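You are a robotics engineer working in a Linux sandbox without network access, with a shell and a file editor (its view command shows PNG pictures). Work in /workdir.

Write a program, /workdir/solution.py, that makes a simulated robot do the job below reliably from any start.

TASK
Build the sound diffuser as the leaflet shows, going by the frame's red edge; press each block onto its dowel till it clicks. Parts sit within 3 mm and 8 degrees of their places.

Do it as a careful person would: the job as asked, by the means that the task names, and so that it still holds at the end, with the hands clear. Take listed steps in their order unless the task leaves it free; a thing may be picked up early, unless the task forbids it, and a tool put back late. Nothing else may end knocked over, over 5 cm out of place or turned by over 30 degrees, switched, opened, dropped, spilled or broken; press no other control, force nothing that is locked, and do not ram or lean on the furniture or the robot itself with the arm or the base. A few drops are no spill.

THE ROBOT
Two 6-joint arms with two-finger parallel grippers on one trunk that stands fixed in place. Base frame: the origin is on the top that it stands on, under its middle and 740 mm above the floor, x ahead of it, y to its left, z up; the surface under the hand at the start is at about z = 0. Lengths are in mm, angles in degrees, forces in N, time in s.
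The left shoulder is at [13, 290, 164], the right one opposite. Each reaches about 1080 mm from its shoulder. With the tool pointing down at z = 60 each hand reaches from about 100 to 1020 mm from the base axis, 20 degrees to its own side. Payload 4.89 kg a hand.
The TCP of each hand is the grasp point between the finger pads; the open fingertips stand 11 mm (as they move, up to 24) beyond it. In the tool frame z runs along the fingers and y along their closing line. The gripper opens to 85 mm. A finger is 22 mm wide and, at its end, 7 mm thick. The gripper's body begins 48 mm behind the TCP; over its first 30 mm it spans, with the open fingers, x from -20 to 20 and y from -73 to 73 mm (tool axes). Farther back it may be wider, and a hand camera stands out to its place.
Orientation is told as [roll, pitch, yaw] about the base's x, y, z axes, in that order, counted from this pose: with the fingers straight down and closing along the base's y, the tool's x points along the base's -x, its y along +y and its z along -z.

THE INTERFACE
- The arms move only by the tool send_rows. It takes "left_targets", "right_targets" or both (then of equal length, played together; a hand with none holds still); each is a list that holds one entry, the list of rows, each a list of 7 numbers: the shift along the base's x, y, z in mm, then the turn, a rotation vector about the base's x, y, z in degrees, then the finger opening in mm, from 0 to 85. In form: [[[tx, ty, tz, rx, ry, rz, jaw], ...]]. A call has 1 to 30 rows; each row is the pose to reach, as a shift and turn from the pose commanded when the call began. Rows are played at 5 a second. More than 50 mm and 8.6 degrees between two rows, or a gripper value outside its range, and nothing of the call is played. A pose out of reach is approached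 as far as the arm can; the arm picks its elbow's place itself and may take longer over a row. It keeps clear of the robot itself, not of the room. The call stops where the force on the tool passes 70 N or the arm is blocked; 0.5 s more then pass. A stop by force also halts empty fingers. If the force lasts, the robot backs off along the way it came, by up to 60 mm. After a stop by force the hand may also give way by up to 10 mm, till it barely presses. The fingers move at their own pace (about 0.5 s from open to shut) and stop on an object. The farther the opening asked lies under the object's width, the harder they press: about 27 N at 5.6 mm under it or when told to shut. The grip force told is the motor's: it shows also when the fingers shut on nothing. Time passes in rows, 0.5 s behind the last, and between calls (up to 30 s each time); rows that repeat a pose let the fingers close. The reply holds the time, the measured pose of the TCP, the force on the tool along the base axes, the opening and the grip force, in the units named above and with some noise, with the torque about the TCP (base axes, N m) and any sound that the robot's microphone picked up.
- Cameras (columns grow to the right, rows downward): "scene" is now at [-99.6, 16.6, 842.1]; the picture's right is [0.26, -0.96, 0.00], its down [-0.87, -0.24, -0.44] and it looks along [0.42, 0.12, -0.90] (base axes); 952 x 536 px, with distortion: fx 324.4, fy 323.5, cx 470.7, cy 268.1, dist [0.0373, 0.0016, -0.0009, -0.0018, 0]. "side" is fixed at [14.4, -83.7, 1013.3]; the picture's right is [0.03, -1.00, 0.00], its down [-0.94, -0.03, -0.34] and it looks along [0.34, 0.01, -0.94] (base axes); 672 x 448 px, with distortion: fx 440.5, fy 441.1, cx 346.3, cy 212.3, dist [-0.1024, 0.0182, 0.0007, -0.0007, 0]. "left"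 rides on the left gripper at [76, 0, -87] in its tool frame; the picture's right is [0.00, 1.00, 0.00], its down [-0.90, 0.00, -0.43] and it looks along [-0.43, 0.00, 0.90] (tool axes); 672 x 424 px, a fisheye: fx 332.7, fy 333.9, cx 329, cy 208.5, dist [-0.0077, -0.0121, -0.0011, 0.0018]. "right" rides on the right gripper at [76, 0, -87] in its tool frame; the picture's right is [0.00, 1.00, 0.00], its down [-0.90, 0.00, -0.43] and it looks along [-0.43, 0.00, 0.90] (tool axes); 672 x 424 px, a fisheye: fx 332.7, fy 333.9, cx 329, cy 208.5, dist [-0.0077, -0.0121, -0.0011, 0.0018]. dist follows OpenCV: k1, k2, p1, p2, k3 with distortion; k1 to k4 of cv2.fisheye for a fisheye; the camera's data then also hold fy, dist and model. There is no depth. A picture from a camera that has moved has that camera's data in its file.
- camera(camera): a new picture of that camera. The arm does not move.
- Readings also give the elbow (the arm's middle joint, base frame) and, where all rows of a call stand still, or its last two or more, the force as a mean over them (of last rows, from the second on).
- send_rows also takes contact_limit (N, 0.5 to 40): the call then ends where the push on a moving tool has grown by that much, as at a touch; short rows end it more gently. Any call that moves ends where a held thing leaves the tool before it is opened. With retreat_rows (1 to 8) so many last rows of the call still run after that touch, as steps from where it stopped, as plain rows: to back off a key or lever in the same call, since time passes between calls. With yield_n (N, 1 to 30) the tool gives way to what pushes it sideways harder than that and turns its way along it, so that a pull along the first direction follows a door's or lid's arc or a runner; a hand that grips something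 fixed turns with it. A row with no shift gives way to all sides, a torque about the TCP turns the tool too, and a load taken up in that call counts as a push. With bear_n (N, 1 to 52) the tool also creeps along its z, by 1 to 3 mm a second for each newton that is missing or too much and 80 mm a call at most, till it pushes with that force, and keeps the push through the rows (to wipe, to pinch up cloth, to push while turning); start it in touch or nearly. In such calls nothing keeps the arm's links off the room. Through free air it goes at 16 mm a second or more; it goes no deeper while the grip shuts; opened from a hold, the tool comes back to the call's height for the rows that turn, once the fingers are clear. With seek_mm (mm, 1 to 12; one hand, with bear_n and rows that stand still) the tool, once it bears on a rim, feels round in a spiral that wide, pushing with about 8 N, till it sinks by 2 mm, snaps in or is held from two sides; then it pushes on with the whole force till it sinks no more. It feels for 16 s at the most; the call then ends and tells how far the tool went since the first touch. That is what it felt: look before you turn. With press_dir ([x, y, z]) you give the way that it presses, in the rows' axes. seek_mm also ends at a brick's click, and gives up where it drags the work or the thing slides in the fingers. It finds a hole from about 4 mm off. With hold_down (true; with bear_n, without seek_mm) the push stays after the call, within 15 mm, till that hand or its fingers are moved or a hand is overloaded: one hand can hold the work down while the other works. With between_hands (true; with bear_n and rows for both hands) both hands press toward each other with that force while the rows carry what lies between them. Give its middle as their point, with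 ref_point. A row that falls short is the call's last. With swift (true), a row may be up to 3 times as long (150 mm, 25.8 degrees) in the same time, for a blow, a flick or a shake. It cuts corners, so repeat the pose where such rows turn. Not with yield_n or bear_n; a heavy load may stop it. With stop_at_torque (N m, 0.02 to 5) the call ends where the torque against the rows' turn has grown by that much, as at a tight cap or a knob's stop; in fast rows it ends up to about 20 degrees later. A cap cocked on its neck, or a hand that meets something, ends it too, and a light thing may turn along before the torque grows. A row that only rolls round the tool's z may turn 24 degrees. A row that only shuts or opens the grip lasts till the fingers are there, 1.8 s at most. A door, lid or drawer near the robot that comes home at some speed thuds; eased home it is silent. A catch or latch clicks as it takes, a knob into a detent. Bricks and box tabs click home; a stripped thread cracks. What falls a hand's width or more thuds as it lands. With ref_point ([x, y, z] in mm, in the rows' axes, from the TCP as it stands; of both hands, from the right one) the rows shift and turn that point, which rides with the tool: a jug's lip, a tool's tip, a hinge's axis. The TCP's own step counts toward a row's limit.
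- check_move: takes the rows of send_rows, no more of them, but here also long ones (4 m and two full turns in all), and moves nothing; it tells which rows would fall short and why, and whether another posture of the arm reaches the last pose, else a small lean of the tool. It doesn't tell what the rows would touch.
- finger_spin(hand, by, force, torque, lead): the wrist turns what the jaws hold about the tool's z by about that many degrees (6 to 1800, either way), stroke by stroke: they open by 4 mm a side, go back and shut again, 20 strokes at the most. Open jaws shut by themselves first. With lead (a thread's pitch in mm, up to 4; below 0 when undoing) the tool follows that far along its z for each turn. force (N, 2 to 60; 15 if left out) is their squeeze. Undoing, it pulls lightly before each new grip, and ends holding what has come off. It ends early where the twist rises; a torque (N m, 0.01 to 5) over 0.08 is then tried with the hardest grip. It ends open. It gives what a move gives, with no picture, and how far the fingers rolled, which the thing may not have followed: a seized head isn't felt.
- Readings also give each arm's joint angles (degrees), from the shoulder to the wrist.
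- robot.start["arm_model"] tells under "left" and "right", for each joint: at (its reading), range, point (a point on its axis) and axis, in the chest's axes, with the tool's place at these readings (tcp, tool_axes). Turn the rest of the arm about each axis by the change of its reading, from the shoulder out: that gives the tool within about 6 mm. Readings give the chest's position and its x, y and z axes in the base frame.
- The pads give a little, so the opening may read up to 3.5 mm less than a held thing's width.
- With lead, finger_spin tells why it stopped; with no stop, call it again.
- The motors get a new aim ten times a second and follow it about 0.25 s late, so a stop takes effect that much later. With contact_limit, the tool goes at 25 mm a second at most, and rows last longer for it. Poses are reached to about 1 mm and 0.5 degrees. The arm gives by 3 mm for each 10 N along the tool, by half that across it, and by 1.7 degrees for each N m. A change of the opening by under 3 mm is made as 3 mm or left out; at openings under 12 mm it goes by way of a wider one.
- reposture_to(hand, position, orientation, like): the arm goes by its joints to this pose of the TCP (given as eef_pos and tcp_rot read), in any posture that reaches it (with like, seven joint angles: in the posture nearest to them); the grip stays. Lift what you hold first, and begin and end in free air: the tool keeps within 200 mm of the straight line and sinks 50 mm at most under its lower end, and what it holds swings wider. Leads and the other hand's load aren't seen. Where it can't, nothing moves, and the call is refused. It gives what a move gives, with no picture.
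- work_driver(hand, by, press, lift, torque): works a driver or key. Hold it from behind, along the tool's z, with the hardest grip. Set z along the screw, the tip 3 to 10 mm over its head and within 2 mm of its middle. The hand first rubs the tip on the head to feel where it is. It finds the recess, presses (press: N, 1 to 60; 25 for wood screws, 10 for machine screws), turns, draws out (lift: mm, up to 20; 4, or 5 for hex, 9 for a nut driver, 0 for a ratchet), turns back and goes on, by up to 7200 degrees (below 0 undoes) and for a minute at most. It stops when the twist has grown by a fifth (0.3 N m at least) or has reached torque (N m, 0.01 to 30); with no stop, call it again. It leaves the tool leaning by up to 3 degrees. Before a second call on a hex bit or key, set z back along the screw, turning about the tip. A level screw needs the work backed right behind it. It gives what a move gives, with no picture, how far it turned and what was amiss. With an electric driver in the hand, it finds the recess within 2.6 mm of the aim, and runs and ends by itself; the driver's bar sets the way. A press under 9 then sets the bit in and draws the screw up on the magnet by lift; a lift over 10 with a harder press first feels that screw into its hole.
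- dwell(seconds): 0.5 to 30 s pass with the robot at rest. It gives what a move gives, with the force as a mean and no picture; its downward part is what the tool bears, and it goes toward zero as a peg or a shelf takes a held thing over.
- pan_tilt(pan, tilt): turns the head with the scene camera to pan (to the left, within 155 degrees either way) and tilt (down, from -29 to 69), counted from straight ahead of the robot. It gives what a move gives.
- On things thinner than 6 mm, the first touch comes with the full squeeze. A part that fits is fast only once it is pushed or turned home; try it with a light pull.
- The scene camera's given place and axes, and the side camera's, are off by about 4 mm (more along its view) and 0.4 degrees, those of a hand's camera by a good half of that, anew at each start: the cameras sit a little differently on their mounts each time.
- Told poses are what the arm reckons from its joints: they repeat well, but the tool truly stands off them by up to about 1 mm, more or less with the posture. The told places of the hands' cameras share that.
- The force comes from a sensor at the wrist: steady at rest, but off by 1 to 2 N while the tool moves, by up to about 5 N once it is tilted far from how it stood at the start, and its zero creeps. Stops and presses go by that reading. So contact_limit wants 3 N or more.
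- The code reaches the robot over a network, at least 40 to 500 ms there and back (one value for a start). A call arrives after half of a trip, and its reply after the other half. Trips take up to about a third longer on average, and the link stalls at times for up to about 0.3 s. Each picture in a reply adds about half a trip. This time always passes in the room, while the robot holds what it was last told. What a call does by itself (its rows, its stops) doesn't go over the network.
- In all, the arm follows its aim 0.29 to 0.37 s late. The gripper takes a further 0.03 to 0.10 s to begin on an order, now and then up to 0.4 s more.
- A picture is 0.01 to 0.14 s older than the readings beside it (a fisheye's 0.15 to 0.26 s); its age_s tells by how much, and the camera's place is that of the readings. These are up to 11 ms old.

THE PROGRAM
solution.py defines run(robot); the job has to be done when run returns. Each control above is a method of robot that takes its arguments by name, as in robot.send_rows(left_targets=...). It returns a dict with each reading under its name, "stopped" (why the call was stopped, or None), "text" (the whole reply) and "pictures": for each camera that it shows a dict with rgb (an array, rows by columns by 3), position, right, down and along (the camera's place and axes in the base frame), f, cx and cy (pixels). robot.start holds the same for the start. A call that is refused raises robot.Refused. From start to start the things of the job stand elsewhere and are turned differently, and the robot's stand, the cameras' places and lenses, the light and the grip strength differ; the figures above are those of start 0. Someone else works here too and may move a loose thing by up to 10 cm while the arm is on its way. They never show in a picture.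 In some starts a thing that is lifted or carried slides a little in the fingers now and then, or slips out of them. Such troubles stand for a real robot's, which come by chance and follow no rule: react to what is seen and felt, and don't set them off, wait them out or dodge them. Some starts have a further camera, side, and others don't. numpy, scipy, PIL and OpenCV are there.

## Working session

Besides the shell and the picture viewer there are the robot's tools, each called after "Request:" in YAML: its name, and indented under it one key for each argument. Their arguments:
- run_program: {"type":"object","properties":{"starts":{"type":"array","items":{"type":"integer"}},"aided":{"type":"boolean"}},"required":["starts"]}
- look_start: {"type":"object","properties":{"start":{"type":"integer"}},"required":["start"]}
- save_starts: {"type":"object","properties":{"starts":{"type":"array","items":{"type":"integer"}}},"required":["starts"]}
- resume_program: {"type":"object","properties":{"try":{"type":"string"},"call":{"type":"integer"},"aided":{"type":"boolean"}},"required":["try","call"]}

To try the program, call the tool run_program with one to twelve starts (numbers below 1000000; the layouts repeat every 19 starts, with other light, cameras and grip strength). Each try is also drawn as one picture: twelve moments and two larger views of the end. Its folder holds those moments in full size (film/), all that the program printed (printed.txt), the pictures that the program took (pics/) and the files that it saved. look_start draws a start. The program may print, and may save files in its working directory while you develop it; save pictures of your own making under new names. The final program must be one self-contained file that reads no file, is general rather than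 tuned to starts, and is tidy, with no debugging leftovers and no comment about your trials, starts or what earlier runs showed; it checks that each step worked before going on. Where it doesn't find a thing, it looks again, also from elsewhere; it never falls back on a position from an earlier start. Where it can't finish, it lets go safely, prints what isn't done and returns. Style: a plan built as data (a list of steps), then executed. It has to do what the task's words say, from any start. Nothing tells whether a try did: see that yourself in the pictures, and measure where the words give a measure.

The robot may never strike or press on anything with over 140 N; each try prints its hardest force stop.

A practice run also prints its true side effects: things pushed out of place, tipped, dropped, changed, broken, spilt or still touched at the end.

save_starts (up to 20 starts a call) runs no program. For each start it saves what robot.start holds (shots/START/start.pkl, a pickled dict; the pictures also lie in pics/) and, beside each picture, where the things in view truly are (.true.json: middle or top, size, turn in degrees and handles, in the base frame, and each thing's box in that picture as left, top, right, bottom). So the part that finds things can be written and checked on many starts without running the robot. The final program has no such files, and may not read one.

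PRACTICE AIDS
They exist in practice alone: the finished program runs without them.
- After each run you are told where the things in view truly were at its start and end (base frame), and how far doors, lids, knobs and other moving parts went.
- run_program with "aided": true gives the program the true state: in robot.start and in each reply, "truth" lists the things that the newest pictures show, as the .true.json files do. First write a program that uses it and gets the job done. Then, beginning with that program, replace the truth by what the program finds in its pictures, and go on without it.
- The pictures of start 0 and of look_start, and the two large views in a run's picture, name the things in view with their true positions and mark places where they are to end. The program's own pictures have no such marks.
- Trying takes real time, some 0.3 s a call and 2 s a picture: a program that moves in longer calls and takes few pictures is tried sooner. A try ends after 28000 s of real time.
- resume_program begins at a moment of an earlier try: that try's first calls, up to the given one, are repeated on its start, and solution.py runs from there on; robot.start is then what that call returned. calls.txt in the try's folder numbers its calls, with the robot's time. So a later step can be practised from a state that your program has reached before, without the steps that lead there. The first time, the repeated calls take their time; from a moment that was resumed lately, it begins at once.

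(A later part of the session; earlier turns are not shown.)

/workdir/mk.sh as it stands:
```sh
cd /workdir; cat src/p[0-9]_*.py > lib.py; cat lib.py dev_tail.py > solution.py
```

```bash
cd /workdir && cat src/p0_head.py src/p1_geom.py
```

```text
"""Builds the sound diffuser: eight blocks go onto the dowels of a frame, as its leaflet shows.

The hand cameras find the frame, the leaflet and the blocks. A block that does not stand on its
bored end is first stood up on the bare mat. It is then taken by its top, measured in the hand,
set onto its dowel and pressed till it clicks. Lengths are in mm, forces in N, and angles in
degrees. A pose is a 4 x 4 matrix in the base frame.
"""
import contextlib
import copy
import itertools
from collections import deque, namedtuple
from dataclasses import dataclass, field

import cv2
import numpy as np
from scipy import ndimage
from scipy.spatial.transform import Rotation

# The leaflet's steps. A place is (row, column) as seen from the red edge: rows count away from
# that edge and columns to the left, both from the middle of the frame.
Step = namedtuple("Step", "colour place")
PLAN = [Step("cream", (1, 0)), Step("cream", (-1, 1)),
        Step("orange", (0, 1)), Step("orange", (-1, -1)),
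        Step("teal", (1, -1)), Step("teal", (-1, 0)),
        Step("brown", (1, 1)), Step("brown", (0, 0))]


class Mishap(Exception):
    """Something did not go as planned."""

# ---------------------------------------------------------------- geometry

X, Y, Z = np.eye(3)
TOOL_DOWN = np.diag([-1.0, 1.0, -1.0, 1.0])
RANDOM = np.random.default_rng(0)


def shift(x=0.0, y=0.0, z=0.0):
    pose = np.eye(4)
    pose[:3, 3] = x, y, z
    return pose


def turn(axis, angle=1.0):
    """Rotation by the rotation vector axis * angle."""
    pose = np.eye(4)
    pose[:3, :3] = cv2.Rodrigues(np.radians(np.asarray(axis, float) * angle))[0]
    return pose


def inverse(pose):
    return np.linalg.inv(pose)


def apply(pose, points):
    return np.asarray(points) @ pose[:3, :3].T + pose[:3, 3]


def apply_each(poses, points):
    """The points (m, 3) or (n, m, 3) under each of n poses."""
    return points @ poses[:, :3, :3].transpose(0, 2, 1) + poses[:, None, :3, 3]


def unit(vectors):
    return vectors / (np.linalg.norm(vectors, axis=-1, keepdims=True) + 1e-12)


def nudged(pose, step):
    """The pose shifted by step[:3] and turned about its own origin by step[3:], in base axes."""
    moved = turn(step[3:]) @ pose
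    moved[:3, 3] = pose[:3, 3] + step[:3]
    return moved


def step_between(start, end):
    """The step for which nudged(start, step) is end."""
    spin = Rotation.from_matrix(end[:3, :3] @ start[:3, :3].T).as_rotvec(degrees=True)
    return np.concatenate([end[:3, 3] - start[:3, 3], spin])


def distance(start, end):
    """Shift and turn between two poses."""
    step = step_between(start, end)
    return np.linalg.norm(step[:3]), np.linalg.norm(step[3:])


def raised(pose, height):
    return shift(z=height) @ pose


def search(pose, spread, merit):
    """Random search round a pose: scatters poses ever more narrowly round those of most merit."""
    best = pose[None]
    for scale in (1.0, 0.5, 0.25, 0.12):
        steps = RANDOM.normal(size=(1200, 6)) * spread * scale
        poses = best[RANDOM.integers(len(best), size=len(steps))]
        poses[:, :3, :3] = Rotation.from_rotvec(steps[:, 3:], degrees=True).as_matrix() @ poses[:, :3, :3]
        poses[:, :3, 3] += steps[:, :3]
        poses = np.concatenate([best, poses])
        best = poses[np.argsort(-merit(poses))[:30]]
    return best[0]


def line(start, end, pace=15.0):
    """Poses along the straight way from start (left out) to end."""
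    step = step_between(start, end)
    count = int(max(np.linalg.norm(step[:3]) / pace, np.linalg.norm(step[3:]) / 4.0)) + 1
    return [nudged(start, step * k / count) for k in range(1, count + 1)]


def nearest(path, pose):
    """The pose on the path that lies nearest to the given one."""
    dense = path[:1] + [point for start, end in zip(path, path[1:]) for point in line(start, end, 0.5)]
    return min(dense, key=lambda point: np.linalg.norm(point[:3, 3] - pose[:3, 3]))


def span(xs, ys, zs):
    """A box, as (pose, half sizes), from its ranges along the three axes."""
    ranges = np.array([xs, ys, zs], float)
    return shift(*ranges.mean(1)), np.abs(ranges[:, 1] - ranges[:, 0]) / 2


def stacked(boxes):
    return np.array([box[0] for box in boxes]), np.array([box[1] for box in boxes])


def point_gaps(points, boxes):
    """Distance of each point (..., 3) from each box: (..., boxes)."""
    poses, halves = boxes
    local = np.einsum("...bi,bij->...bj", points[..., None, :] - poses[:, :3, 3], poses[:, :3, :3])
    return np.linalg.norm(np.maximum(np.abs(local) - halves, 0), axis=-1)


def box_gaps(poses, halves, boxes, reach=30.0):
    """Gap of each box in poses (..., 4, 4) from each of boxes, told up to reach: (..., boxes)."""
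    halves = np.broadcast_to(halves, poses.shape[:-2] + (3,))
    rough = point_gaps(poses[..., :3, 3], boxes) - np.linalg.norm(halves, axis=-1)[..., None]
    gaps = np.full(rough.shape, reach)
    near = np.nonzero(rough < reach)
    first, size_a = poses[near[:-1]], halves[near[:-1]]
    second, size_b = boxes[0][near[-1]], boxes[1][near[-1]]
    rot = np.einsum("nki,nkj->nij", first[:, :3, :3], second[:, :3, :3])
    off = np.einsum("nki,nk->ni", first[:, :3, :3], second[:, :3, 3] - first[:, :3, 3])
    mag = np.abs(rot)
    by_a = np.abs(off) - size_a - np.einsum("nij,nj->ni", mag, size_b)
    by_b = np.abs(np.einsum("nij,ni->nj", rot, off)) - size_b - np.einsum("nij,ni->nj", mag, size_a)
    i, j = [1, 2, 0], [2, 0, 1]
    by_edges = (np.abs(off[:, j, None] * rot[:, i] - off[:, i, None] * rot[:, j])
                - size_a[:, i, None] * mag[:, j] - size_a[:, j, None] * mag[:, i]
                - size_b[:, None, i] * mag[:, :, j] - size_b[:, None, j] * mag[:, :, i])
    sine = np.sqrt(np.maximum(1 - rot ** 2, 1e-4))
    by_edges = np.where(sine > 0.05, by_edges / sine, -np.inf).reshape(-1, 9)
    gaps[near] = np.minimum(np.concatenate([by_a, by_b, by_edges], 1).max(1), reach)
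    return gaps


def hidden(eye, points, boxes):
    """Whether one of the boxes lies between the eye and each point."""
    if not boxes:
        return np.zeros(len(points), bool)
    poses, halves = stacked(boxes)
    origin = np.einsum("bi,bij->bj", eye - poses[:, :3, 3], poses[:, :3, :3])
    way = np.einsum("ni,bij->nbj", points - eye, poses[:, :3, :3]) + 1e-9
    low, high = (-halves - origin) / way, (halves - origin) / way
    enter, leave = np.minimum(low, high).max(-1), np.maximum(low, high).min(-1)
    return ((enter < leave) & (enter < 1) & (leave > 0)).any(-1)
```

```bash
cd /workdir && cat src/p6_plan.py
```

```text
# ---------------------------------------------------------------- planning moves

OVERLAP = 19.0
BACK_OFF, LIFT = 70.0, 35.0
RELEASE = 58.0
ROOM = 18.0
SELF_GUARD = 22.0
OVER_BLOCKS, SAFE_LEVEL = 175.0, 310.0
# Detours for the middle of a way, in joint angles.
BULGES = np.array([[0, 0, 0, 0, 0, 0], [0, 15, -25, -10, 0, 0], [-25, 0, 0, 0, 0, 0], [25, 0, 0, 0, 0, 0],
                   [0, -10, -10, -20, 0, 0]])
QUARTERS = np.array([turn(Z, angle) for angle in range(0, 360, 90)])
BOARDS = span((-900, 900), (-900, 900), (-100, BOARD_TOP))
UNSEEN_LEAFLET = span((420, 900), (-900, 900), (0, 275))
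# The postures in which a block can rest, best first, as the tilt of its axis.
UPRIGHT, LYING, INVERTED = POSTURES = (0, 90, 180)

Pick = namedtuple("Pick", "hand grasp opening")


def top_grasps(block):
    """Tool poses, from the block, that take it squarely by its top."""
    return QUARTERS @ shift(z=block.height / 2 + fingertip(WIDTH) - OVERLAP) @ TOOL_DOWN


def fitting(block, grasps):
    """The grasps in which the block touches nothing of the hand but its pads."""
    grasps = np.reshape(grasps, (-1, 4, 4))
    gaps = box_gaps(inverse(grasps), block.half, stacked([KNUCKLES] + hand_boxes(WIDTH)[6:]))
    return grasps[(gaps[:, 0] > 0) & (gaps[:, 1:].min(1) > 4)]


def side_grasps(block, backs=(8, 15, 22)):
    """Tool poses, from the block, with the fingers on two long faces; they stay short of its axis by backs."""
    reach = block.height / 2 - 20
    return fitting(block, [quarter @ shift(z=along) @ turn(Y, slant) @ TOOL_DOWN @ shift(z=-back)
                           for quarter, slant, back, along in itertools.product(
                               QUARTERS, range(-165, 181, 15), backs,
                               np.linspace(-reach, reach, 2 * round(reach / 18) + 1))])


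def end_grasps(block):
    """Tool poses, from the block, with the fingers on its ends. Only a short block has any."""
    return fitting(block, [turn(Z, angle) @ turn(X, side) @ TOOL_DOWN @ shift(z=-back)
                           for angle, side, back in itertools.product(range(0, 360, 15), (90, -90), (8, 15))
                           if block.height < OPEN - 12])


def seat_of(block, place):
    """The pose of a block on the dowel at this place, from the frame."""
    return shift(*np.multiply(place, PITCH), FLOOR_TOP + block.height / 2)


class Planner:
    """Chooses poses and ways that the arms reach without touching anything. Only one arm works at a time."""

    def __init__(self, scene, hands):
        self.scene, self.hands = scene, hands
        self.whim = 0.0

    def cheapest(self, costs):
        """Indices of the finite costs, least first. After mishaps whim shuffles them a little."""
        order = np.argsort(costs + self.whim * RANDOM.normal(size=len(costs)))
        return order[np.isfinite(costs[order])]

    def clearance(self, hand, poses, opening, but=None, in_hand=None):
        """The least gap from everything except but, which rides in the hand if in_hand is given.

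        It is told up to 30 mm. The end of the arm's reach counts as an obstacle, too.
        """
        joints, spare = hand.arm.solve(poses)
        gaps, reached = ROOM + 7 * spare, spare > -5
        if not reached.any():
            return gaps
        poses, (root, forearm, wrist, _) = poses[reached], hand.arm.balls(joints[reached])
        unseen = [UNSEEN_LEAFLET] * (self.scene.leaflet.pose is None)
        things = stacked(self.scene.boxes(but) + HEAD_POST + unseen + [BOARDS])
        parts = stacked(hand_boxes(opening) + ([] if in_hand is None else [(in_hand, but.half)]))
        other = next(other for other in self.hands if other is not hand)
        centres, radii = other.arm.all_balls(other.standby)
        idle = centres[None], radii
        least = [box_gaps(poses[:, None] @ parts[0], parts[1], things)]
        for (centres, radii), steadiness in (((root[0][:, 4:], root[1][4:]), 3), (forearm, 1.5), (wrist, 1)):
            least.append(steadiness * (point_gaps(centres, things) - radii[:, None] - 4))
        from_root, from_forearm, from_idle = (point_gaps(apply_each(inverse(poses), centres), parts) - radii[:, None] - 4
                                              for centres, radii in (root, forearm, idle))
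        least += [3 * (from_root - SELF_GUARD), from_forearm, 3 * (from_idle - SELF_GUARD)]
        for (centres, radii), (others, sizes) in ((wrist, root), (wrist, idle), (forearm, idle)):
            least.append(np.linalg.norm(centres[:, :, None] - others[:, None], axis=-1) - radii[:, None] - sizes - 4)
        gaps[reached] = np.min([part.min((1, 2)) for part in least] + [gaps[reached]], 0)
        return gaps

    def least_clearance(self, hand, poses, moves, opening, but=None, least=3.0):
        """As clearance, for each pose under all the moves (lift, back off).

        It is minus infinity where it is below least, or where the hand has lately failed.
        """
        gaps = np.full(len(poses), np.inf)
        for lift, back in moves:
            left = gaps >= least
            moved = raised(poses[left], lift) @ shift(z=-back)
            gaps[left] = np.minimum(gaps[left], self.clearance(hand, moved, opening, but))
            for failed in hand.failures:
                gaps[left] -= 100 * (np.abs((moved - failed) * [50, 50, 50, 1]).max((1, 2)) < 15)
        return np.where(gaps >= least, gaps, -np.inf)

    def route(self, hand, start, goal, opening, block=None, in_hand=None, room=ROOM):
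        """The lowest clear way that goes up, across by the joints, and down; None if there is none."""
        ends = np.array([start, goal])
        opening = opening if block is None else block.width_in(in_hand)
        margins = np.clip(self.clearance(hand, ends, opening, block, in_hand) - 2, [-16, 0], ROOM)

        def clear(path):
            away = np.linalg.norm(path[:, None, :3, 3] - ends[:, :3, 3], axis=-1)
            wanted = np.minimum((0.15 * away + margins).min(1), room)
            return self.clearance(hand, path, opening, block, in_hand) >= wanted

        columns = [np.array([raised(end, lift) for lift in np.arange(0, max(520 - end[2, 3], 1), 12.5)]) for end in ends]
        counts = [np.append(clear(column), False).argmin() for column in columns]
        if counts[1] == 0:
            return None
        lowest = ends[:, 2, 3].min() if self.scene.certain else SAFE_LEVEL
        if block is None and distance(start, goal)[0] > 60:
            lowest = max(lowest, OVER_BLOCKS)
        stages = dict.fromkeys(tuple(int(np.clip((level - end[2, 3]) / 12.5 + 1.5, 1, max(count, 1)))
                                     for end, count in zip(ends, counts)) for level in np.arange(lowest, 530, 25))
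        for bulge, (up, down) in itertools.product(BULGES, stages):
            first, last = hand.arm.solve([columns[0][up - 1], columns[1][down - 1]])[0]
            parts = np.linspace(0, 1, int((np.abs(last - first) + 3 * np.abs(bulge)).max() / 2.5) + 2)[1:, None]
            across = hand.arm.poses(first + parts * (last - first) + np.sin(np.pi * parts) * bulge)
            if clear(across[::-4]).all() and clear(across).all():
                return [*columns[0][1:up], *across, *columns[1][:down][::-1]]
        return None

    def lifted(self, hand, block, grip):
        """The pose to which the hand lifts the block that it has gripped, to get it free of its neighbours."""
        poses = np.array([raised(grip, lift) for lift in np.arange(LIFT, 170, 15)])
        in_hand = inverse(grip) @ block.pose
        return poses[(self.clearance(hand, poses, block.width_in(in_hand), block, in_hand) > 2.5).argmax()]

    def effort(self, hand, poses):
        """A cost for the way from where the hand is to each pose."""
        turns = np.abs(hand.arm.solve(poses)[0] - hand.joints)
        return turns @ [1, 1, 1, 0.5, 0.5, 0.3] / 150

    def picks(self, block, grasps, costs=0.0):
        """The ways to take the block by one of the grasps, which are all equally wide; best first."""
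        poses = block.pose @ grasps
        usable = (poses[:, 2, 2] < -0.3) & (np.abs(poses[:, 2, 1]) < 0.75)
        if not usable.any():
            return []
        costs = (costs + 3 * np.abs(poses[:, 2, 1]))[usable]
        grasps, poses, width = grasps[usable], poses[usable], block.width_in(inverse(grasps[0]))
        options, totals = [], []
        for hand in self.hands:
            shut = self.least_clearance(hand, poses, [(0, 0), (LIFT / 2, 0), (LIFT, 0)], width, block)
            left, approach = np.isfinite(shut), [(0, back) for back in np.linspace(0, BACK_OFF, 5)]
            for play, narrowness in ((31.0, 0.0), (18.0, 0.6), (10.0, 1.6)):
                opening = min(width + play, OPEN)
                gaps = np.minimum(shut[left], self.least_clearance(hand, poses[left], approach, opening, block))
                options += [Pick(hand, grasp, opening) for grasp in grasps[left]]
                totals += [costs[left] + narrowness - 0.3 * np.minimum(gaps, 12) + self.effort(hand, poses[left])]
        return [options[index] for index in self.cheapest(np.concatenate(totals))]

    def shoves(self, block):
        """(hand, tool pose, shift) for pushes with the shut fingers that leave the block free to be gripped."""
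        place = block.pose
        for length, heading, axis in itertools.product((35, 70, 110, 150), (0, 180, 8, -8, 172, 188), range(3)):
            way = apply(turn(Z, heading), unit(place[:3, axis] * [1, 1, 0]))
            if abs(place[2, axis]) > 0.5 or not self.scene.can_slide(block, length * way):
                continue
            block.pose = shift(*length * way) @ place
            freed = len(self.picks(block, side_grasps(block))) > 10
            block.pose = place
            tip = shift(*place[:3, 3] - (block.half[axis] + 24) * way - 8 * Z)
            tip[:3, :2] = np.transpose([way, np.cross(Z, way)])
            poses = np.array([tip @ turn(X, lean) @ quarter @ TOOL_DOWN @ shift(z=-fingertip(0.0))
                              for lean in (0, 20, -20) for quarter in QUARTERS])
            for hand in self.hands if freed else []:
                gaps = np.min([self.least_clearance(hand, poses, [(0, 0), (LIFT, 0), (2 * LIFT, 0)], 0.0)]
                              + [self.clearance(hand, shift(*along * way) @ poses, 0.0, block)
                                 for along in np.linspace(0, length + 13, 6)], 0)
                for index in self.cheapest(np.where(gaps > 3, self.effort(hand, poses) - 0.3 * gaps, np.inf)):
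                    yield hand, poses[index], (length + 13) * way

    def seats(self, hand, block, in_hand, place):
        """The turns of the block on its dowel, as poses from the frame, that the hand can make; best first."""
        frame = self.scene.frame.pose
        seats = seat_of(block, place) @ QUARTERS
        poses = frame @ seats @ inverse(in_hand)
        gaps = np.minimum(self.least_clearance(hand, poses, [(0, 0), (60, 0), (140, 0)], RELEASE, block, 1.0),
                          self.least_clearance(hand, raised(poses, 15), [(0, 0)], 0.0, block, 1.0))
        over_frame = poses[:, :2, 0] @ apply(frame, [0, 0, 0])[:2] - (poses[:, :2, 0] * poses[:, :2, 3]).sum(1)
        return seats[self.cheapest(0.3 * self.effort(hand, poses) - 0.2 * np.minimum(gaps, 8) - over_frame / PITCH)]

    def rests(self, hand, block, in_hand, spots, posture):
        """Poses on the spots, in this posture, where the hand can leave the block and take it again; best first."""
        height, rolls = (WIDTH, QUARTERS) if posture == LYING else (block.height, QUARTERS[:1])
        slants = np.array([turn(Y, posture - 45), turn(Y, 45 - posture)])
        again = top_grasps(block) if posture == UPRIGHT else QUARTERS @ slants[:, None] @ TOOL_DOWN @ shift(z=-22)
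        rests = [turn(Z, yaw) @ rest for rest in shift(z=height / 2) @ turn(Y, posture) @ rolls
                 if (rest @ inverse(in_hand))[2, 2] < 0.05 and abs((rest @ inverse(in_hand))[2, 1]) < 0.3
                 for yaw in range(0, 360, 20)]
        rests = np.array([shift(*spot) @ rest for spot in spots for rest in rests]).reshape(-1, 4, 4)
        poses = rests @ inverse(in_hand)
        joints, spare = hand.arm.solve(poses)
        start = hand.arm.solve([block.pose @ inverse(in_hand)])[0]
        costs = (np.abs(joints - start) @ [1, 1, 1, 0.5, 0.5, 0.3] / 150 + np.abs(joints[:, 4] - 90) / 100
                 + np.linalg.norm(rests[:, :2, 3] - block.pose[:2, 3], axis=1) / 150)
        order = self.cheapest(np.where((spare > 0) & self.scene.on_mat(block, rests), costs, np.inf))
        leaving = [(4, back) for back in np.linspace(0, BACK_OFF, 4)] + [(LIFT, 0), (50, BACK_OFF)]
        for batch in np.array_split(order, len(order) // 40 + 1):
            for index in batch[self.least_clearance(hand, poses[batch], leaving, OPEN, block) > 3]:
                retaken = rests[index] @ again.reshape(-1, 4, 4)
                if self.least_clearance(hand, retaken, [(5, 0), (5, BACK_OFF), (60, BACK_OFF)], 76.0, block).max() > 8:
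                    yield rests[index]

    def viewpoints(self, block):
        """(hand, tool pose) from which the camera sees an end of the block closely, best first."""
        screens = bodies(self.scene.things(), block) + HEAD_POST
        options, totals = [], []
        turns = np.array([turn(Z, yaw) @ turn(Y, tilt) @ TOOL_DOWN for yaw in range(0, 360, 30) for tilt in (0, 25, -25)])
        for end, swing, rise, reach in itertools.product((1, -1), (0, -25, 25), (0.7, 1.3), (175, 230)):
            face = apply(block.pose, np.array([[0, 0, 0], [1, 1, 0], [1, -1, 0], [-1, 1, 0], [-1, -1, 0]]) * 18
                         + end * block.height / 2 * Z)
            normal = end * block.pose[:3, 2]
            way = unit(apply(turn(Z, swing), normal) + rise * Z)
            eye = face[0] + reach * way
            if way @ normal < 0.55 or way[2] < 0.3 or hidden(eye, face, screens).any():
                continue
            for hand in self.hands:
                sideways, down, along = (-way @ (turns @ hand.lens)[:, :3, :3]).T
                poses = turns[(np.abs(sideways) < 0.6 * along) & (np.abs(down + 0.12 * along) < 0.25 * along)].copy()
                poses[:, :3, 3] = eye - poses[:, :3, :3] @ hand.lens[:3, 3]
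                roomy = self.clearance(hand, poses, hand.opening) > 20
                options += [(hand, pose) for pose in poses[roomy]]
                totals += [reach / 100 - 4 * way @ normal + self.effort(hand, poses[roomy])]
        return [options[index] for index in self.cheapest(np.concatenate([[]] + totals))]

    def leeway(self, block, seat, level):
        """The small shift from the seat that best clears the tops at this level; taller neighbours are guides."""
        taller = [rider for rider in self.scene.frame.riders if FLOOR_TOP + rider.height > level - 1]
        if level <= DOWEL_TOP or not taller:
            return np.eye(4)
        shifts = np.array([shift(x, y) for x, y in itertools.product(np.linspace(-2, 2, 17), repeat=2)])
        gaps = box_gaps(shifts @ seat, block.half, stacked([(rider.seat, rider.half + 200 * Z) for rider in taller]), 3.0)
        weights = [1.0 if FLOOR_TOP + rider.height < level + 1 else 0.15 for rider in taller]
        return shifts[np.argmin(np.exp(-2 * gaps) @ weights + 0.004 * np.linalg.norm(shifts[:, :2, 3], axis=1))]
```

```bash
cd /workdir && cat src/p7_work.py
```

```text
# ---------------------------------------------------------------- the work

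# Tool poses for a survey, as (x, y, z, yaw) of the left hand; the right hand's are mirrored about y = 50.
NEAR_TOUR = [(300, 285, 300, 90), (280, 285, 330, 0), (300, 285, 300, -90),
             (300, 50, 250, -90), (300, 50, 300, 0), (300, 50, 250, 90)]
WIDE_TOUR = [(240, 150, 330, 30), (420, 480, 380, 90), (520, 430, 380, 0), (400, 330, 380, -60),
             (330, 110, 340, 150), (260, 20, 320, -140)]
# Where a block is aimed from its seat, attempt by attempt, and how hard it is then pressed.
DITHER = [(0, 0), (0.7, 0.7), (-0.7, -0.7), (0.7, -0.7), (-0.7, 0.7), (0, 0), (1.5, 0), (0, 1.5), (-1.5, 0), (0, -1.5)]
PRESSES = (25.0, 38.0, 52.0, 52.0)
MOVES_PER_STEP, SURVEYS = 16, 3


class Builder:
    """Carries out the steps. Whatever goes amiss raises Mishap, and recover then looks at everything anew."""

    def __init__(self, robot):
        self.robot = robot
        self.hands = [Hand(robot, "right"), Hand(robot, "left")]
        self.scene = Scene()
        self.planner = Planner(self.scene, self.hands)
        self.calibrated = False

    # ---- going and looking

    def travel(self, hand, goal):
        """Takes the hand to the goal, the other hand parked. Tells whether there was a clear way."""
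        other = next(other for other in self.hands if other is not hand)
        path = self.planner.route(hand, hand.aim, goal, hand.opening, hand.held, hand.in_hand)
        if path is None:
            return False
        self.park(other)
        hand.follow(path, 35.0 if hand.held else 45.0)
        return True

    def park(self, hand):
        if not hand.parked:
            paths = (self.planner.route(hand, hand.aim, hand.parking, hand.opening, room=room)
                     for room in (ROOM, ROOM / 2, ROOM / 4))
            path = next(filter(None, paths), None)
            if path is None:
                raise Mishap(f"the {hand.name} hand has no clear way back")
            hand.follow(path)
        hand.standby = PARKED

    def rise(self, hand, level):
        """Lifts the hand straight up to the level, or as far as it reaches."""
        path = line(hand.aim, raised(hand.aim, max(level - hand.aim[2, 3], 0)))
        path = path[:np.append(hand.arm.solve(path)[1] > -3, False).argmin()]
        if path and distance(hand.aim, path[-1])[0] > 5:
            hand.follow(path, 30.0)

    def picture(self, hand):
        view = View(self.robot.camera(camera=hand.name)["pictures"][hand.name], hand.camera, hand.pose @ hand.lens)
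        other = next(other for other in self.hands if other is not hand)
        (root, root_radii), (balls, radii) = hand.arm.balls(hand.joints[None])[0], other.arm.all_balls(other.joints)
        fingers = [(hand.pose @ pose, half) for pose, half in hand_boxes(min(hand.gap, OPEN))[:7]]
        view.blank(fingers, np.vstack([root[0], balls]), np.concatenate([root_radii, radii]))
        return view

    def look(self, hand):
        """A new picture, in which the held block is measured and the other things are checked."""
        view, block = self.picture(hand), hand.held
        if block:
            block.pose = hand.pose @ hand.in_hand
            if not hand.gripping or measure_in_hand(block, view, hand.pose) < 0.4:
                raise Mishap(f"the {block.name} is not in the hand as it should be")
            hand.in_hand = inverse(hand.pose) @ block.pose
        for thing in self.scene.movable() if self.scene.certain else []:
            if thing is not block and has_moved(thing, view, self.scene.things()):
                raise Mishap(f"the {thing.name} has moved")
        return view

    def refit(self, thing, view, slack):
        fit([thing], [view], (10, 6, 3, 2, 2), self.scene.things(), slack=slack)
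        if sharpness(thing, [view], self.scene.things(), 2.0) < 0.5:
            raise Mishap(f"the {thing.name} is not where it was")

    def survey(self):
        """Looks over the table with both hands till all things are found, from more places if need be."""
        self.scene.certain = False
        for tour in (NEAR_TOUR, NEAR_TOUR + WIDE_TOUR, WIDE_TOUR + NEAR_TOUR):
            views = []
            for hand in sorted(self.hands, key=lambda hand: (hand.parked, hand.name)):
                side = 1 if hand.name == "left" else -1
                for x, y, z, yaw in tour:
                    if self.travel(hand, shift(x, 50 + side * (y - 50), z) @ turn(Z, side * yaw) @ TOOL_DOWN):
                        views.append(self.picture(hand))
            self.scene.update(views, [] if self.calibrated else [hand.camera for hand in self.hands])
            if self.scene.certain:
                self.calibrated = True
                return
        raise Mishap("not found: " + ", ".join(thing.name for thing in self.scene.missing()))

    def inspect(self, block):
        """Looks closely at an end of the block, to learn which end is bored."""
        seen_from = []
        for hand, pose in self.planner.viewpoints(block):
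            eye = (pose @ hand.lens)[:3, 3]
            if any(np.linalg.norm(eye - earlier) < 110 for earlier in seen_from) or not self.travel(hand, pose):
                continue
            view = self.look(hand)
            self.refit(block, view, [3] * 6)
            read_bore(block, view, self.scene.things())
            seen_from.append(eye)
            if block.bore_known or len(seen_from) == 3:
                return

    # ---- handling a block

    def take(self, block, pick):
        """Grips the block and lifts it. Tells whether it did; it does not if a close look changes the plan."""
        hand = pick.hand
        hand.opening = pick.opening
        if not self.travel(hand, block.pose @ pick.grasp @ shift(z=-BACK_OFF)):
            raise Mishap(f"there is no clear way to the {block.name}")
        view, planned = self.look(hand), block.pose
        self.refit(block, view, [4] * 6)
        choose_axis(block, [view], self.scene.things())
        read_bore(block, view, self.scene.things())
        off, askew = distance(planned, block.pose)
        if off > 4 or askew > 6:
            return False
        goal = block.pose @ pick.grasp
        hand.straight(goal @ shift(z=-BACK_OFF))
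        block.handled += 1
        if hand.feel(goal, 6.0):
            hand.failures.append(goal)
            self.withdraw(hand)
            raise Mishap(f"the fingers met something on the way to the {block.name}")
        hand.set_jaw(GRIP)
        hand.held, hand.in_hand = block, inverse(hand.pose) @ block.pose
        if not hand.gripping:
            hand.failures.append(goal)
            block.bore_known = False
            self.let_go(hand, pick.opening - block.width_in(hand.in_hand))
            self.withdraw(hand)
            raise Mishap(f"the fingers did not close on the {block.name}")
        hand.straight(self.planner.lifted(hand, block, hand.aim), 15.0)
        self.look(hand)
        return True

    def withdraw(self, hand):
        hand.straight(hand.aim @ shift(z=-BACK_OFF))

    def let_go(self, hand, play):
        """Opens the fingers till they are wider than the block by play."""
        block, in_hand = hand.held, hand.in_hand
        block.pose = hand.pose @ in_hand
        hand.held = hand.in_hand = None
        hand.set_jaw(min(block.width_in(in_hand) + play, OPEN))

    def set_down(self, hand):
        """Leaves the held block on the bare mat, in the best posture that the hand can give it."""
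        block = hand.held
        spots = self.scene.spots(block)
        rests = (rest for posture in POSTURES
                 for rest in itertools.islice(self.planner.rests(hand, block, hand.in_hand, spots, posture), 25))
        rest = next((rest for rest in rests if self.travel(hand, raised(rest, LIFT) @ inverse(hand.in_hand))), None)
        if rest is None:
            raise Mishap(f"there is no room to set down the {block.name}")
        self.look(hand)
        hand.straight(raised(rest, 12) @ inverse(hand.in_hand))
        for _ in range(3):
            touched = hand.feel(raised(rest, -8) @ inverse(hand.in_hand), 4.0, 2.0)
            self.look(hand)
            if touched and abs((block.pose - rest)[2, 3]) < 9:
                break
        else:
            self.scene.bare &= np.linalg.norm(GROUND - rest[:3, 3] * [1, 1, 0], axis=-1) > 25
            raise Mishap(f"the {block.name} did not come to rest on the mat")
        self.let_go(hand, 25.0)
        self.withdraw(hand)

    def lower(self, hand, seat, dither):
        """Lowers the held block past its neighbours and onto its dowel. Tells whether it went all the way."""
        block, frame = hand.held, self.scene.frame
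        tops = {FLOOR_TOP + rider.height for rider in frame.riders
                if np.abs(rider.seat - seat)[:2, 3].max() < 1.5 * PITCH}

        def pose_at(height, level):
            aside = shift(*dither, height - FLOOR_TOP) @ self.planner.leeway(block, seat, level)
            return frame.pose @ aside @ seat @ inverse(hand.in_hand)

        def down():
            return hand.clicked or hand.gripping and hand.pose[2, 3] < pose_at(FLOOR_TOP + 6, DOWEL_TOP)[2, 3]

        for level in sorted(tops | {DOWEL_TOP}, reverse=True):
            if hand.feel(pose_at(level + 4, level), 6.0):
                return down()
            hand.square_up()
            if level > DOWEL_TOP and hand.feel(pose_at(level - 6, level), 5.0, 2.0):
                return down()
        if not hand.feel(pose_at(DOWEL_TOP - 10, DOWEL_TOP), 12.0, 1.5):
            hand.feel(pose_at(FLOOR_TOP - 4, DOWEL_TOP), 7.0, 2.0)
        if hand.gripping and not down():
            hand.seek()
        return down()

    def mount(self, hand, place):
        """Sets the held block onto the dowel at this place and lets go."""
        block, frame = hand.held, self.scene.frame
        seat = next((seat for seat in self.planner.seats(hand, block, hand.in_hand, place)
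                     if self.travel(hand, self.over(seat) @ inverse(hand.in_hand))), None)
        if seat is None:
            raise Mishap(f"the {block.name} cannot be brought over its dowel")
        hand.clicked = False
        for dither in DITHER:
            self.refit(frame, self.look(hand), [5, 5, 1.0, 0.1, 0.1, 3])
            if not any(np.allclose(seat, other) for other in self.planner.seats(hand, block, hand.in_hand, place)):
                raise Mishap(f"the {block.name} has shifted too far in the hand")
            start = hand.aim
            if self.lower(hand, seat, dither):
                break
            hand.straight(raised(hand.aim, start[2, 3] - hand.aim[2, 3]), 10.0)
        else:
            block.bore_known = False
            raise Mishap(f"the {block.name} does not go onto its dowel")
        block.seat = seat
        frame.riders.append(block)
        self.let_go(hand, RELEASE - WIDTH)
        frame.move(frame.pose)
        hand.straight(raised(hand.aim, OVERLAP + 22))
        block.pressed = block.clicked = hand.clicked

    def press_home(self, block):
        """Presses on the mounted block's top with the shut fingers, ever harder till it clicks."""
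        tops = block.pose @ shift(z=block.height / 2 + fingertip(0.0)) @ QUARTERS @ TOOL_DOWN
        for hand in sorted(self.hands, key=lambda hand: hand.parked):
            hand.opening, hand.clicked = 0.0, False
            top = next((top for top in tops[np.argsort(self.planner.effort(hand, tops))]
                        if self.travel(hand, raised(top, 14))), None)
            if top is not None:
                break
            hand.opening = OPEN
        else:
            raise Mishap(f"no hand reaches the top of the {block.name}")
        if not hand.feel(raised(top, -8), 6.0, 2.5) and not hand.clicked:
            raise Mishap(f"the {block.name} is not on its dowel")
        for force in PRESSES:
            if not hand.clicked:
                hand.press(force)
        block.pressed, block.clicked = True, hand.clicked
        hand.opening = OPEN
        hand.straight(raised(top, 50))

    # ---- choosing what to do

    def workable(self, block, pick, goals):
        """Whether the hand gets to the pick, and from there with the block to one of the first few goals."""
        hand, grip = pick.hand, block.pose @ pick.grasp
        return (any(self.planner.route(hand, self.planner.lifted(hand, block, grip), goal @ pick.grasp, GRIP,
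                                       block, inverse(pick.grasp)) for goal in itertools.islice(goals, 3))
                and self.planner.route(hand, hand.aim, grip @ shift(z=-BACK_OFF), pick.opening) is not None)

    def over(self, seat):
        """The pose in which a block waits over its seat, clear of all that is on the frame."""
        top = max([DOWEL_TOP] + [FLOOR_TOP + rider.height for rider in self.scene.frame.riders])
        return raised(self.scene.frame.pose @ seat, top + 22 - FLOOR_TOP)

    def mounting_pick(self, block, place):
        """A way to take the upright block from which the same hand can set it onto its dowel."""
        for pick in self.planner.picks(block, top_grasps(block)) if block.upright else []:
            if self.workable(block, pick, map(self.over, self.planner.seats(pick.hand, block, inverse(pick.grasp), place))):
                return pick
        return None

    def moving_pick(self, block, grasps, posture):
        """A way to take the block from which the same hand can leave it on the bare mat in this posture."""
        pick_slant = np.degrees(np.arccos(np.clip(-(block.pose @ grasps)[:, 2, 2], -1, 1)))
        rest_slant = np.abs(np.degrees(np.arccos(np.clip(-grasps[:, 2, 2], -1, 1))) - posture)
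        backed = np.linalg.norm(grasps[:, :2, 3], axis=1) / np.maximum(np.linalg.norm(grasps[:, :2, 2], axis=1), 0.1)
        costs = (pick_slant ** 2 + rest_slant ** 2) / 1500 + np.abs(grasps[:, 2, 3]) / 25 + backed / 12
        spots, usable = self.scene.spots(block), rest_slant < 91
        for pick in self.planner.picks(block, grasps[usable], costs[usable])[:80]:
            rests = self.planner.rests(pick.hand, block, inverse(pick.grasp), spots, posture)
            if self.workable(block, pick, (raised(rest, LIFT) for rest in rests)):
                return pick
        return None

    def move_aside(self, block):
        """Moves the block to the bare mat, upright if that can be done. Tells whether there was a way."""
        if not (block.bore_known or block.upright):
            self.inspect(block)
        picks = (self.moving_pick(block, grasps, posture)
                 for grasps in (side_grasps(block), end_grasps(block), side_grasps(block, backs=(28,)))
                 for posture in POSTURES)
        pick = next(filter(None, picks), None)
        if pick and self.take(block, pick):
            self.set_down(pick.hand)
        return pick is not None

    def shove(self, block):
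        """Pushes a block that is too hemmed in to be gripped out into the open. Tells whether there was a way."""
        for hand, start, way in self.planner.shoves(block):
            hand.opening = 0.0
            if self.travel(hand, raised(start, 2 * LIFT)):
                self.scene.certain = False
                hand.failures.append(start)
                if not hand.feel(start, 6.0):
                    hand.feel(shift(*way) @ start, 6.0)
                    hand.straight(shift(*-8 * unit(way)) @ hand.aim)
                return True
            hand.opening = OPEN
        return False

    def advance(self, step):
        """Makes one move toward the step: presses or mounts a block, stands one up, or clears the way to one."""
        if self.rider_at(step.place):
            return self.press_home(self.rider_at(step.place))
        blocks = sorted((block for block in self.scene.loose() if block.colour == step.colour),
                        key=lambda block: (block.handled // 4, not block.upright))
        for block in blocks:
            pick = self.mounting_pick(block, step.place)
            if pick:
                if self.take(block, pick):
                    self.mount(pick.hand, step.place)
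                return
            if self.move_aside(block):
                return
        gaps = {other: box_gaps(other.pose[None], other.half, stacked(bodies(blocks)), 999.0).min()
                for other in self.scene.loose() if other not in blocks}
        others = sorted(gaps, key=lambda other: gaps[other] + 100 * other.handled)[:3]
        if not (any(self.move_aside(other) for other in others if gaps[other] < 70)
                or any(map(self.shove, blocks)) or any(map(self.move_aside, others))):
            raise Mishap(f"no {step.colour} block can be reached")

    def empty(self, hand):
        """Sets down what the hand holds, if need be just where it is, and lifts the hand clear."""
        if hand.held and hand.gripping:
            with contextlib.suppress(Mishap):
                self.rise(hand, 220.0)
                self.set_down(hand)
        if hand.held:
            if hand.gripping:
                hand.feel(raised(hand.aim, -hand.aim[2, 3]), 4.0)
            self.let_go(hand, RELEASE - WIDTH)
        self.rise(hand, SAFE_LEVEL if self.calibrated else 400.0)
        hand.opening = OPEN

    def recover(self):
        """Gets the hands empty and clear, and finds all things anew."""
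        for hand in self.hands:
            self.empty(hand)
            if not self.calibrated:
                hand.standby = hand.joints
        if not self.calibrated:
            with contextlib.suppress(Mishap):
                self.park(self.hands[0])
            for hand in reversed(self.hands):
                self.park(hand)
        self.survey()

    def rider_at(self, place):
        return next((rider for rider in self.scene.frame.riders
                     if np.allclose(rider.seat[:2, 3], np.multiply(place, PITCH))), None)

    def carry_out(self, step):
        """Tells whether the step got done."""
        self.planner.whim, vain_surveys = 0.0, 0
        for hand in self.hands:
            hand.failures.clear()
        for _ in range(MOVES_PER_STEP):
            try:
                if not self.scene.certain:
                    if vain_surveys == SURVEYS:
                        break
                    vain_surveys += 1
                    self.recover()
                    vain_surveys = 0
                self.advance(step)
            except (Mishap, self.robot.Refused) as mishap:
                print(f"The {step.colour} block for {step.place}: {mishap}.")
                self.scene.certain = False
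                self.planner.whim += 0.15
            if self.rider_at(step.place) and self.rider_at(step.place).pressed:
                return True
        return False

    def finish(self):
        for hand in self.hands:
            with contextlib.suppress(Mishap, self.robot.Refused):
                if not hand.parked:
                    self.empty(hand)
                    self.park(hand)


def run(robot):
    builder = Builder(robot)
    for step in PLAN:
        if not builder.carry_out(step):
            break
    builder.finish()
    for step in PLAN:
        block = builder.rider_at(step.place)
        if not (block and block.clicked):
            print(f"Not done: the {step.colour} block for {step.place} "
                  + ("has not clicked." if block else "is not on its dowel."))
```

```bash
cd /workdir && cat t34.py; cat dry.py | head -120; cat all4.sh; cat rs.py
```

```text
from sn import *
from t11 import explain
run='runs/021_start7'
s=at(run,327,'picture'); B=restore(s[2],7); h=B.hands[1]
print(h.joints)
P=[tcp([518.2,-295.3,z],[0.7,59.9,160.5]) for z in(90,68.5,60,48)]
explain(B,h,P,45,h.held,40)
print([(t.name,t.pose[:3,3].round()) for t in B.scene.things()], B.hands[0].joints)
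# kinematic dry run of the planner with perfect perception
from t10 import *
import lib
def reply(h,pose,gap):
    r=dict(h.reply); n=h.name
    r[n+'_eef_pos']=pose[:3,3]; r[n+'_tcp_rot']=Rotation.from_matrix((pose@TOOL_DOWN)[:3,:3]).as_euler('xyz',degrees=True)
    r[n+'_joint angles']=np.insert(h.arm.solve([pose])[0][0],2,0); r[n+'_finger_gap']=gap; h.reply=r; h.aim=pose
def send(h,poses,**o):
    reply(h,poses[-1],(h.held.width_in(h.in_hand) if h.held else 45) if h.opening==GRIP else h.opening)
    if 'bear_n' in o: h.clicked=True
    if o.get('contact_limit')==4.0: reply(h,raised(poses[-1],8),h.gap); return False
    if 'contact_limit' in o and h.opening==0: return False
    return True
Hand.send=send; Hand.gripping=property(lambda h: h.held is not None); import warnings; warnings.simplefilter('ignore')
def dry(s,seed=0,prep=None,verbose=False):
    B=setup(s); sc=B.scene; rng=np.random.default_rng(seed); B.calibrated=True; out=[]
    for h in B.hands: reply(h,h.parking,85)
    for b in sc.blocks:
        if not b.upright and rng.random()<.5: b.pose=b.pose@turn(X,180)
        b.bore_known=True
    if prep: prep(B,rng)
    B.look=lambda h: setattr(h.held,'pose',h.pose@h.in_hand) if h.held else None
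    B.refit=lambda *a: None; lib.read_bore=lib.choose_axis=lambda *a: None
    def survey(): sc.certain=True; out.append('!')
    B.survey=survey
    lg=B.let_go
    def let_go(h,o):
        b=h.held; lg(h,o)
        out.append(b.colour[0].upper()+h.name[0] if b.seat is not None else b.colour[0]+h.name[0]+('^' if b.upright else '_')+('%s'%b.pose[:2,3].round() if verbose else ''))
    B.let_go=let_go; t=time.process_time()
    ok=all(B.carry_out(st) for st in PLAN); B.finish()
    return ok,' '.join(out),round(time.process_time()-t),B
if __name__=='__main__':
    lib.MOVES_PER_STEP=9
    for s in map(int,sys.argv[1:]): print(s,*dry(s)[:3],flush=True)
(OMP_NUM_THREADS=1 python3 $1 0 1 2 3 4 5 6 7 8 9 > v/o1 2>&1 & OMP_NUM_THREADS=1 python3 $1 10 11 12 13 14 15 16 17 18 > v/o2 2>&1; wait); cat v/o1 v/o2
# run summary
import re,sys,glob,numpy as np
for run in sys.argv[1:]:
    L=open(run+'/log.txt').read().splitlines(); prev=None; slides=[]; holes=[]; ms=[]
    for l in L:
        if ' take ' in l: prev=None
        m=re.search(r'inhand \[(.*?)\] \[(.*?)\]',l)
        if m:
            c=np.array((m[1]+' '+m[2]).split(),float)
            if prev is not None and (np.abs(c-prev)[:3].max()>2 or np.abs(c-prev)[3:].max()>.05): slides.append((int(l.split()[0]),(c-prev).round(2)[[0,2,3]].tolist()))
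            prev=c
        m=re.search(r'hole .* ([\d.]+)$',l)
        if m and 1.25<float(m[1])<5: holes.append((int(l.split()[0]),float(m[1])))
        if '!!' in l: ms.append(int(l.split()[0]))
    T='\n'.join(L)
    print(run[5:],'snaps',T.count('snap'),'seeks',T.count('seek_mm'),'lowers',T.count(' lower '),'thud',T.count('thud'),'mishaps',ms,'slides',slides,'holes',holes,L[-1].split()[-1])
```

```bash
cd /workdir && sh mk.sh && python3 t34.py; cat t11.py | head -50; cat sn.py; ls runs | tail -20; ls runs/022*
```

```text
[  56.7   54.7   80.6  189.6  120.9 -159.3]
    left [ 518. -295.   90.] [ 0.81 -0.3  -0.5 ] [  57.   55.   81.  190.  121. -159.] {'hand': 30, 'boards': 30, 'post': 30, 'fore-post': 32, 'wrist-thing': 36}
    left [ 518. -295.   68.] [ 0.81 -0.3  -0.5 ] [  57.   57.   80.  191.  121. -159.] {'hand': 15, 'boards': 30, 'post': 30, 'fore-thing': 24, 'fore-post': 36, 'wrist-thing': 19}
    left [ 518. -295.   60.] [ 0.81 -0.3  -0.5 ] [  57.   58.   80.  192.  121. -159.] {'hand': 8, 'boards': 30, 'post': 30, 'fore-thing': 18, 'fore-post': 38, 'wrist-thing': 12}
    left [ 518. -295.   48.] [ 0.81 -0.3  -0.5 ] [  57.   59.   80.  193.  121. -159.] {'hand': -3, 'boards': 19, 'post': 30, 'fore-thing': 10, 'wrist-thing': 5}
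[('frame', array([319.,  39.,   1.])), ('leaflet', array([485.,  54.,   0.])), ('cream block', array([342., -22.,  36.])), ('cream block', array([277.,  58.,  36.])), ('orange block', array([380.,  62.,  50.])), ('orange block', array([300.,  -3.,  50.])), ('teal block', array([297., 100.,  64.])), ('teal block', array([ 327., -209.,   81.])), ('brown block', array([ 401., -221.,   31.])), ('brown block', array([389., 293.,  30.]))] [ 69.9 -22.2  62.1  40.2  89.9   0. ]
from t10 import *
def terms(B,hand,poses,opening,but):
    joints,spare=hand.arm.solve(poses); root,forearm,wrist,_=hand.arm.balls(joints); sc=B.scene
    th=stacked(sc.boxes(but)); hp=stacked(HEAD_POST); parts=stacked(hand_boxes(opening))
    other=[o for o in B.hands if o is not hand][0]
    c,r=other.arm.all_balls(PARKED); idle=(c[None],r)
    T={'hand':box_gaps(poses[:,None]@parts[0],parts[1],th),'boards':box_gaps(poses[:,None]@parts[0],parts[1],stacked([BOARDS])),'post':box_gaps(poses[:,None]@parts[0],parts[1],hp),'reach':(18+7*spare)[:,None,None]}
    for n,(c,r) in zip(('root','fore','wrist'),((root[0][:,4:],root[1][4:]),forearm,wrist)):
        T[n+'-thing']=point_gaps(c,stacked(sc.boxes(but)+[BOARDS]))-r[:,None]-4; T[n+'-post']=point_gaps(c,hp)-r[:,None]-4
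    for n,(c,r) in zip(('root','fore','idle'),(root,forearm,idle)): T['hand-'+n]=point_gaps(apply_each(inverse(poses),c),parts)-r[:,None]-4
    for n,((c,r),(o,z)) in zip(['wrist-root','wrist-idle','fore-idle'],((wrist,root),(wrist,idle),(forearm,idle))): T[n]=np.linalg.norm(c[:,:,None]-o[:,None],axis=-1)-r[:,None]-z-4
    return {n:t.min((1,2)) for n,t in T.items()},joints
def explain(B,hand,poses,opening,but,lim=8):
    T,J=terms(B,hand,np.array(poses),opening,but)
    for i,p in enumerate(poses): print('   ',hand.name,p[:3,3].round(),p[:3,2],J[i].round(),{n:round(t[i]) for n,t in T.items() if t[i]<lim})
# restore a Builder from a dev snapshot
from tl import *
import pickle,json,glob,os,re
class FakeRobot:
    class Refused(Exception): pass
def snaps(run): return pickle.load(open(run+'/snap.pkl','rb'))
def restore(st,start=0):
    r=FakeRobot(); r.start=dict(cam.load(start%19)); B=Builder(r); sc=B.scene; B.calibrated=True
    for t,(n,p,seat,bk) in zip([sc.frame,sc.leaflet]+sc.blocks,st['things']):
        t.pose=p
        if isinstance(t,Block):
            t.seat=seat; t.bore_known=bk
            if seat is not None: sc.frame.riders.append(t); t.pressed=t.clicked=True
    for k in('area','bare'): setattr(sc,k,np.unpackbits(st[k])[:sc.area.size].reshape(sc.area.shape).astype(bool))
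    sc.certain=st['certain']
    for h in B.hands:
        d=st['hands'][h.name]; h.reply=d['reply']; h.aim=d['aim']; h.opening=d['opening']; h.lens=d['lens']; h.standby=d['standby']; h.camera.mount=d['mount']; h.camera.mat=d['mat']
        h.held=None if d['held'] is None else sc.blocks[d['held']]; h.in_hand=d['in_hand']
    return B
def start_of(run): return int(re.search(r'start(\d+)',run)[1])
_F={}
def picture(run,call,name):
    if run not in _F:
        calls=[int(l.split()[0]) for l in open(run+'/calls.txt') if 'camera' in l]
        fs=[f for f in sorted(glob.glob(run+'/pics/*.json'),key=lambda f:int(os.path.basename(f).split('_')[0])) if not os.path.basename(f).startswith('000') and 'true' not in f]
        _F[run]=dict(zip(calls,fs))
    f=_F[run][call]; assert name in f; c=json.load(open(f)); c['rgb']=cv2.imread(f[:-5]+'.png')[:,:,::-1]; return c
def view_at(run,sn,B=None):
    B0=restore(sn[2],start_of(run)); c=picture(run,sn[1],sn[3]); B0.robot.camera=lambda camera: {'pictures':{camera:c}}
    h=next(h for h in B0.hands if h.name==sn[3])
    if B: h.camera=next(g for g in B.hands if g.name==sn[3]).camera
    v=B0.picture(h); v.call=sn[1]; v.name=sn[3]
    return v,B0,h
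def at(run,call,kind=None): return [s for s in snaps(run) if s[1]<=call and kind in(None,s[0])][-1]
def tcp(p,r):
    m=shift(*p); m[:3,:3]=Rotation.from_euler('xyz',r,degrees=True).as_matrix(); return m@TOOL_DOWN
016_start35
016_start37
017_start0
017_start1
017_start12
018_start12
019_start0
019_start2
019_start3
019_start4
019_start5
019_start6
020_start4
021_start10
021_start11
021_start13
021_start7
021_start8
021_start9
022_start7
calls.txt
film
film.png
pics
printed.txt
solution.py
```

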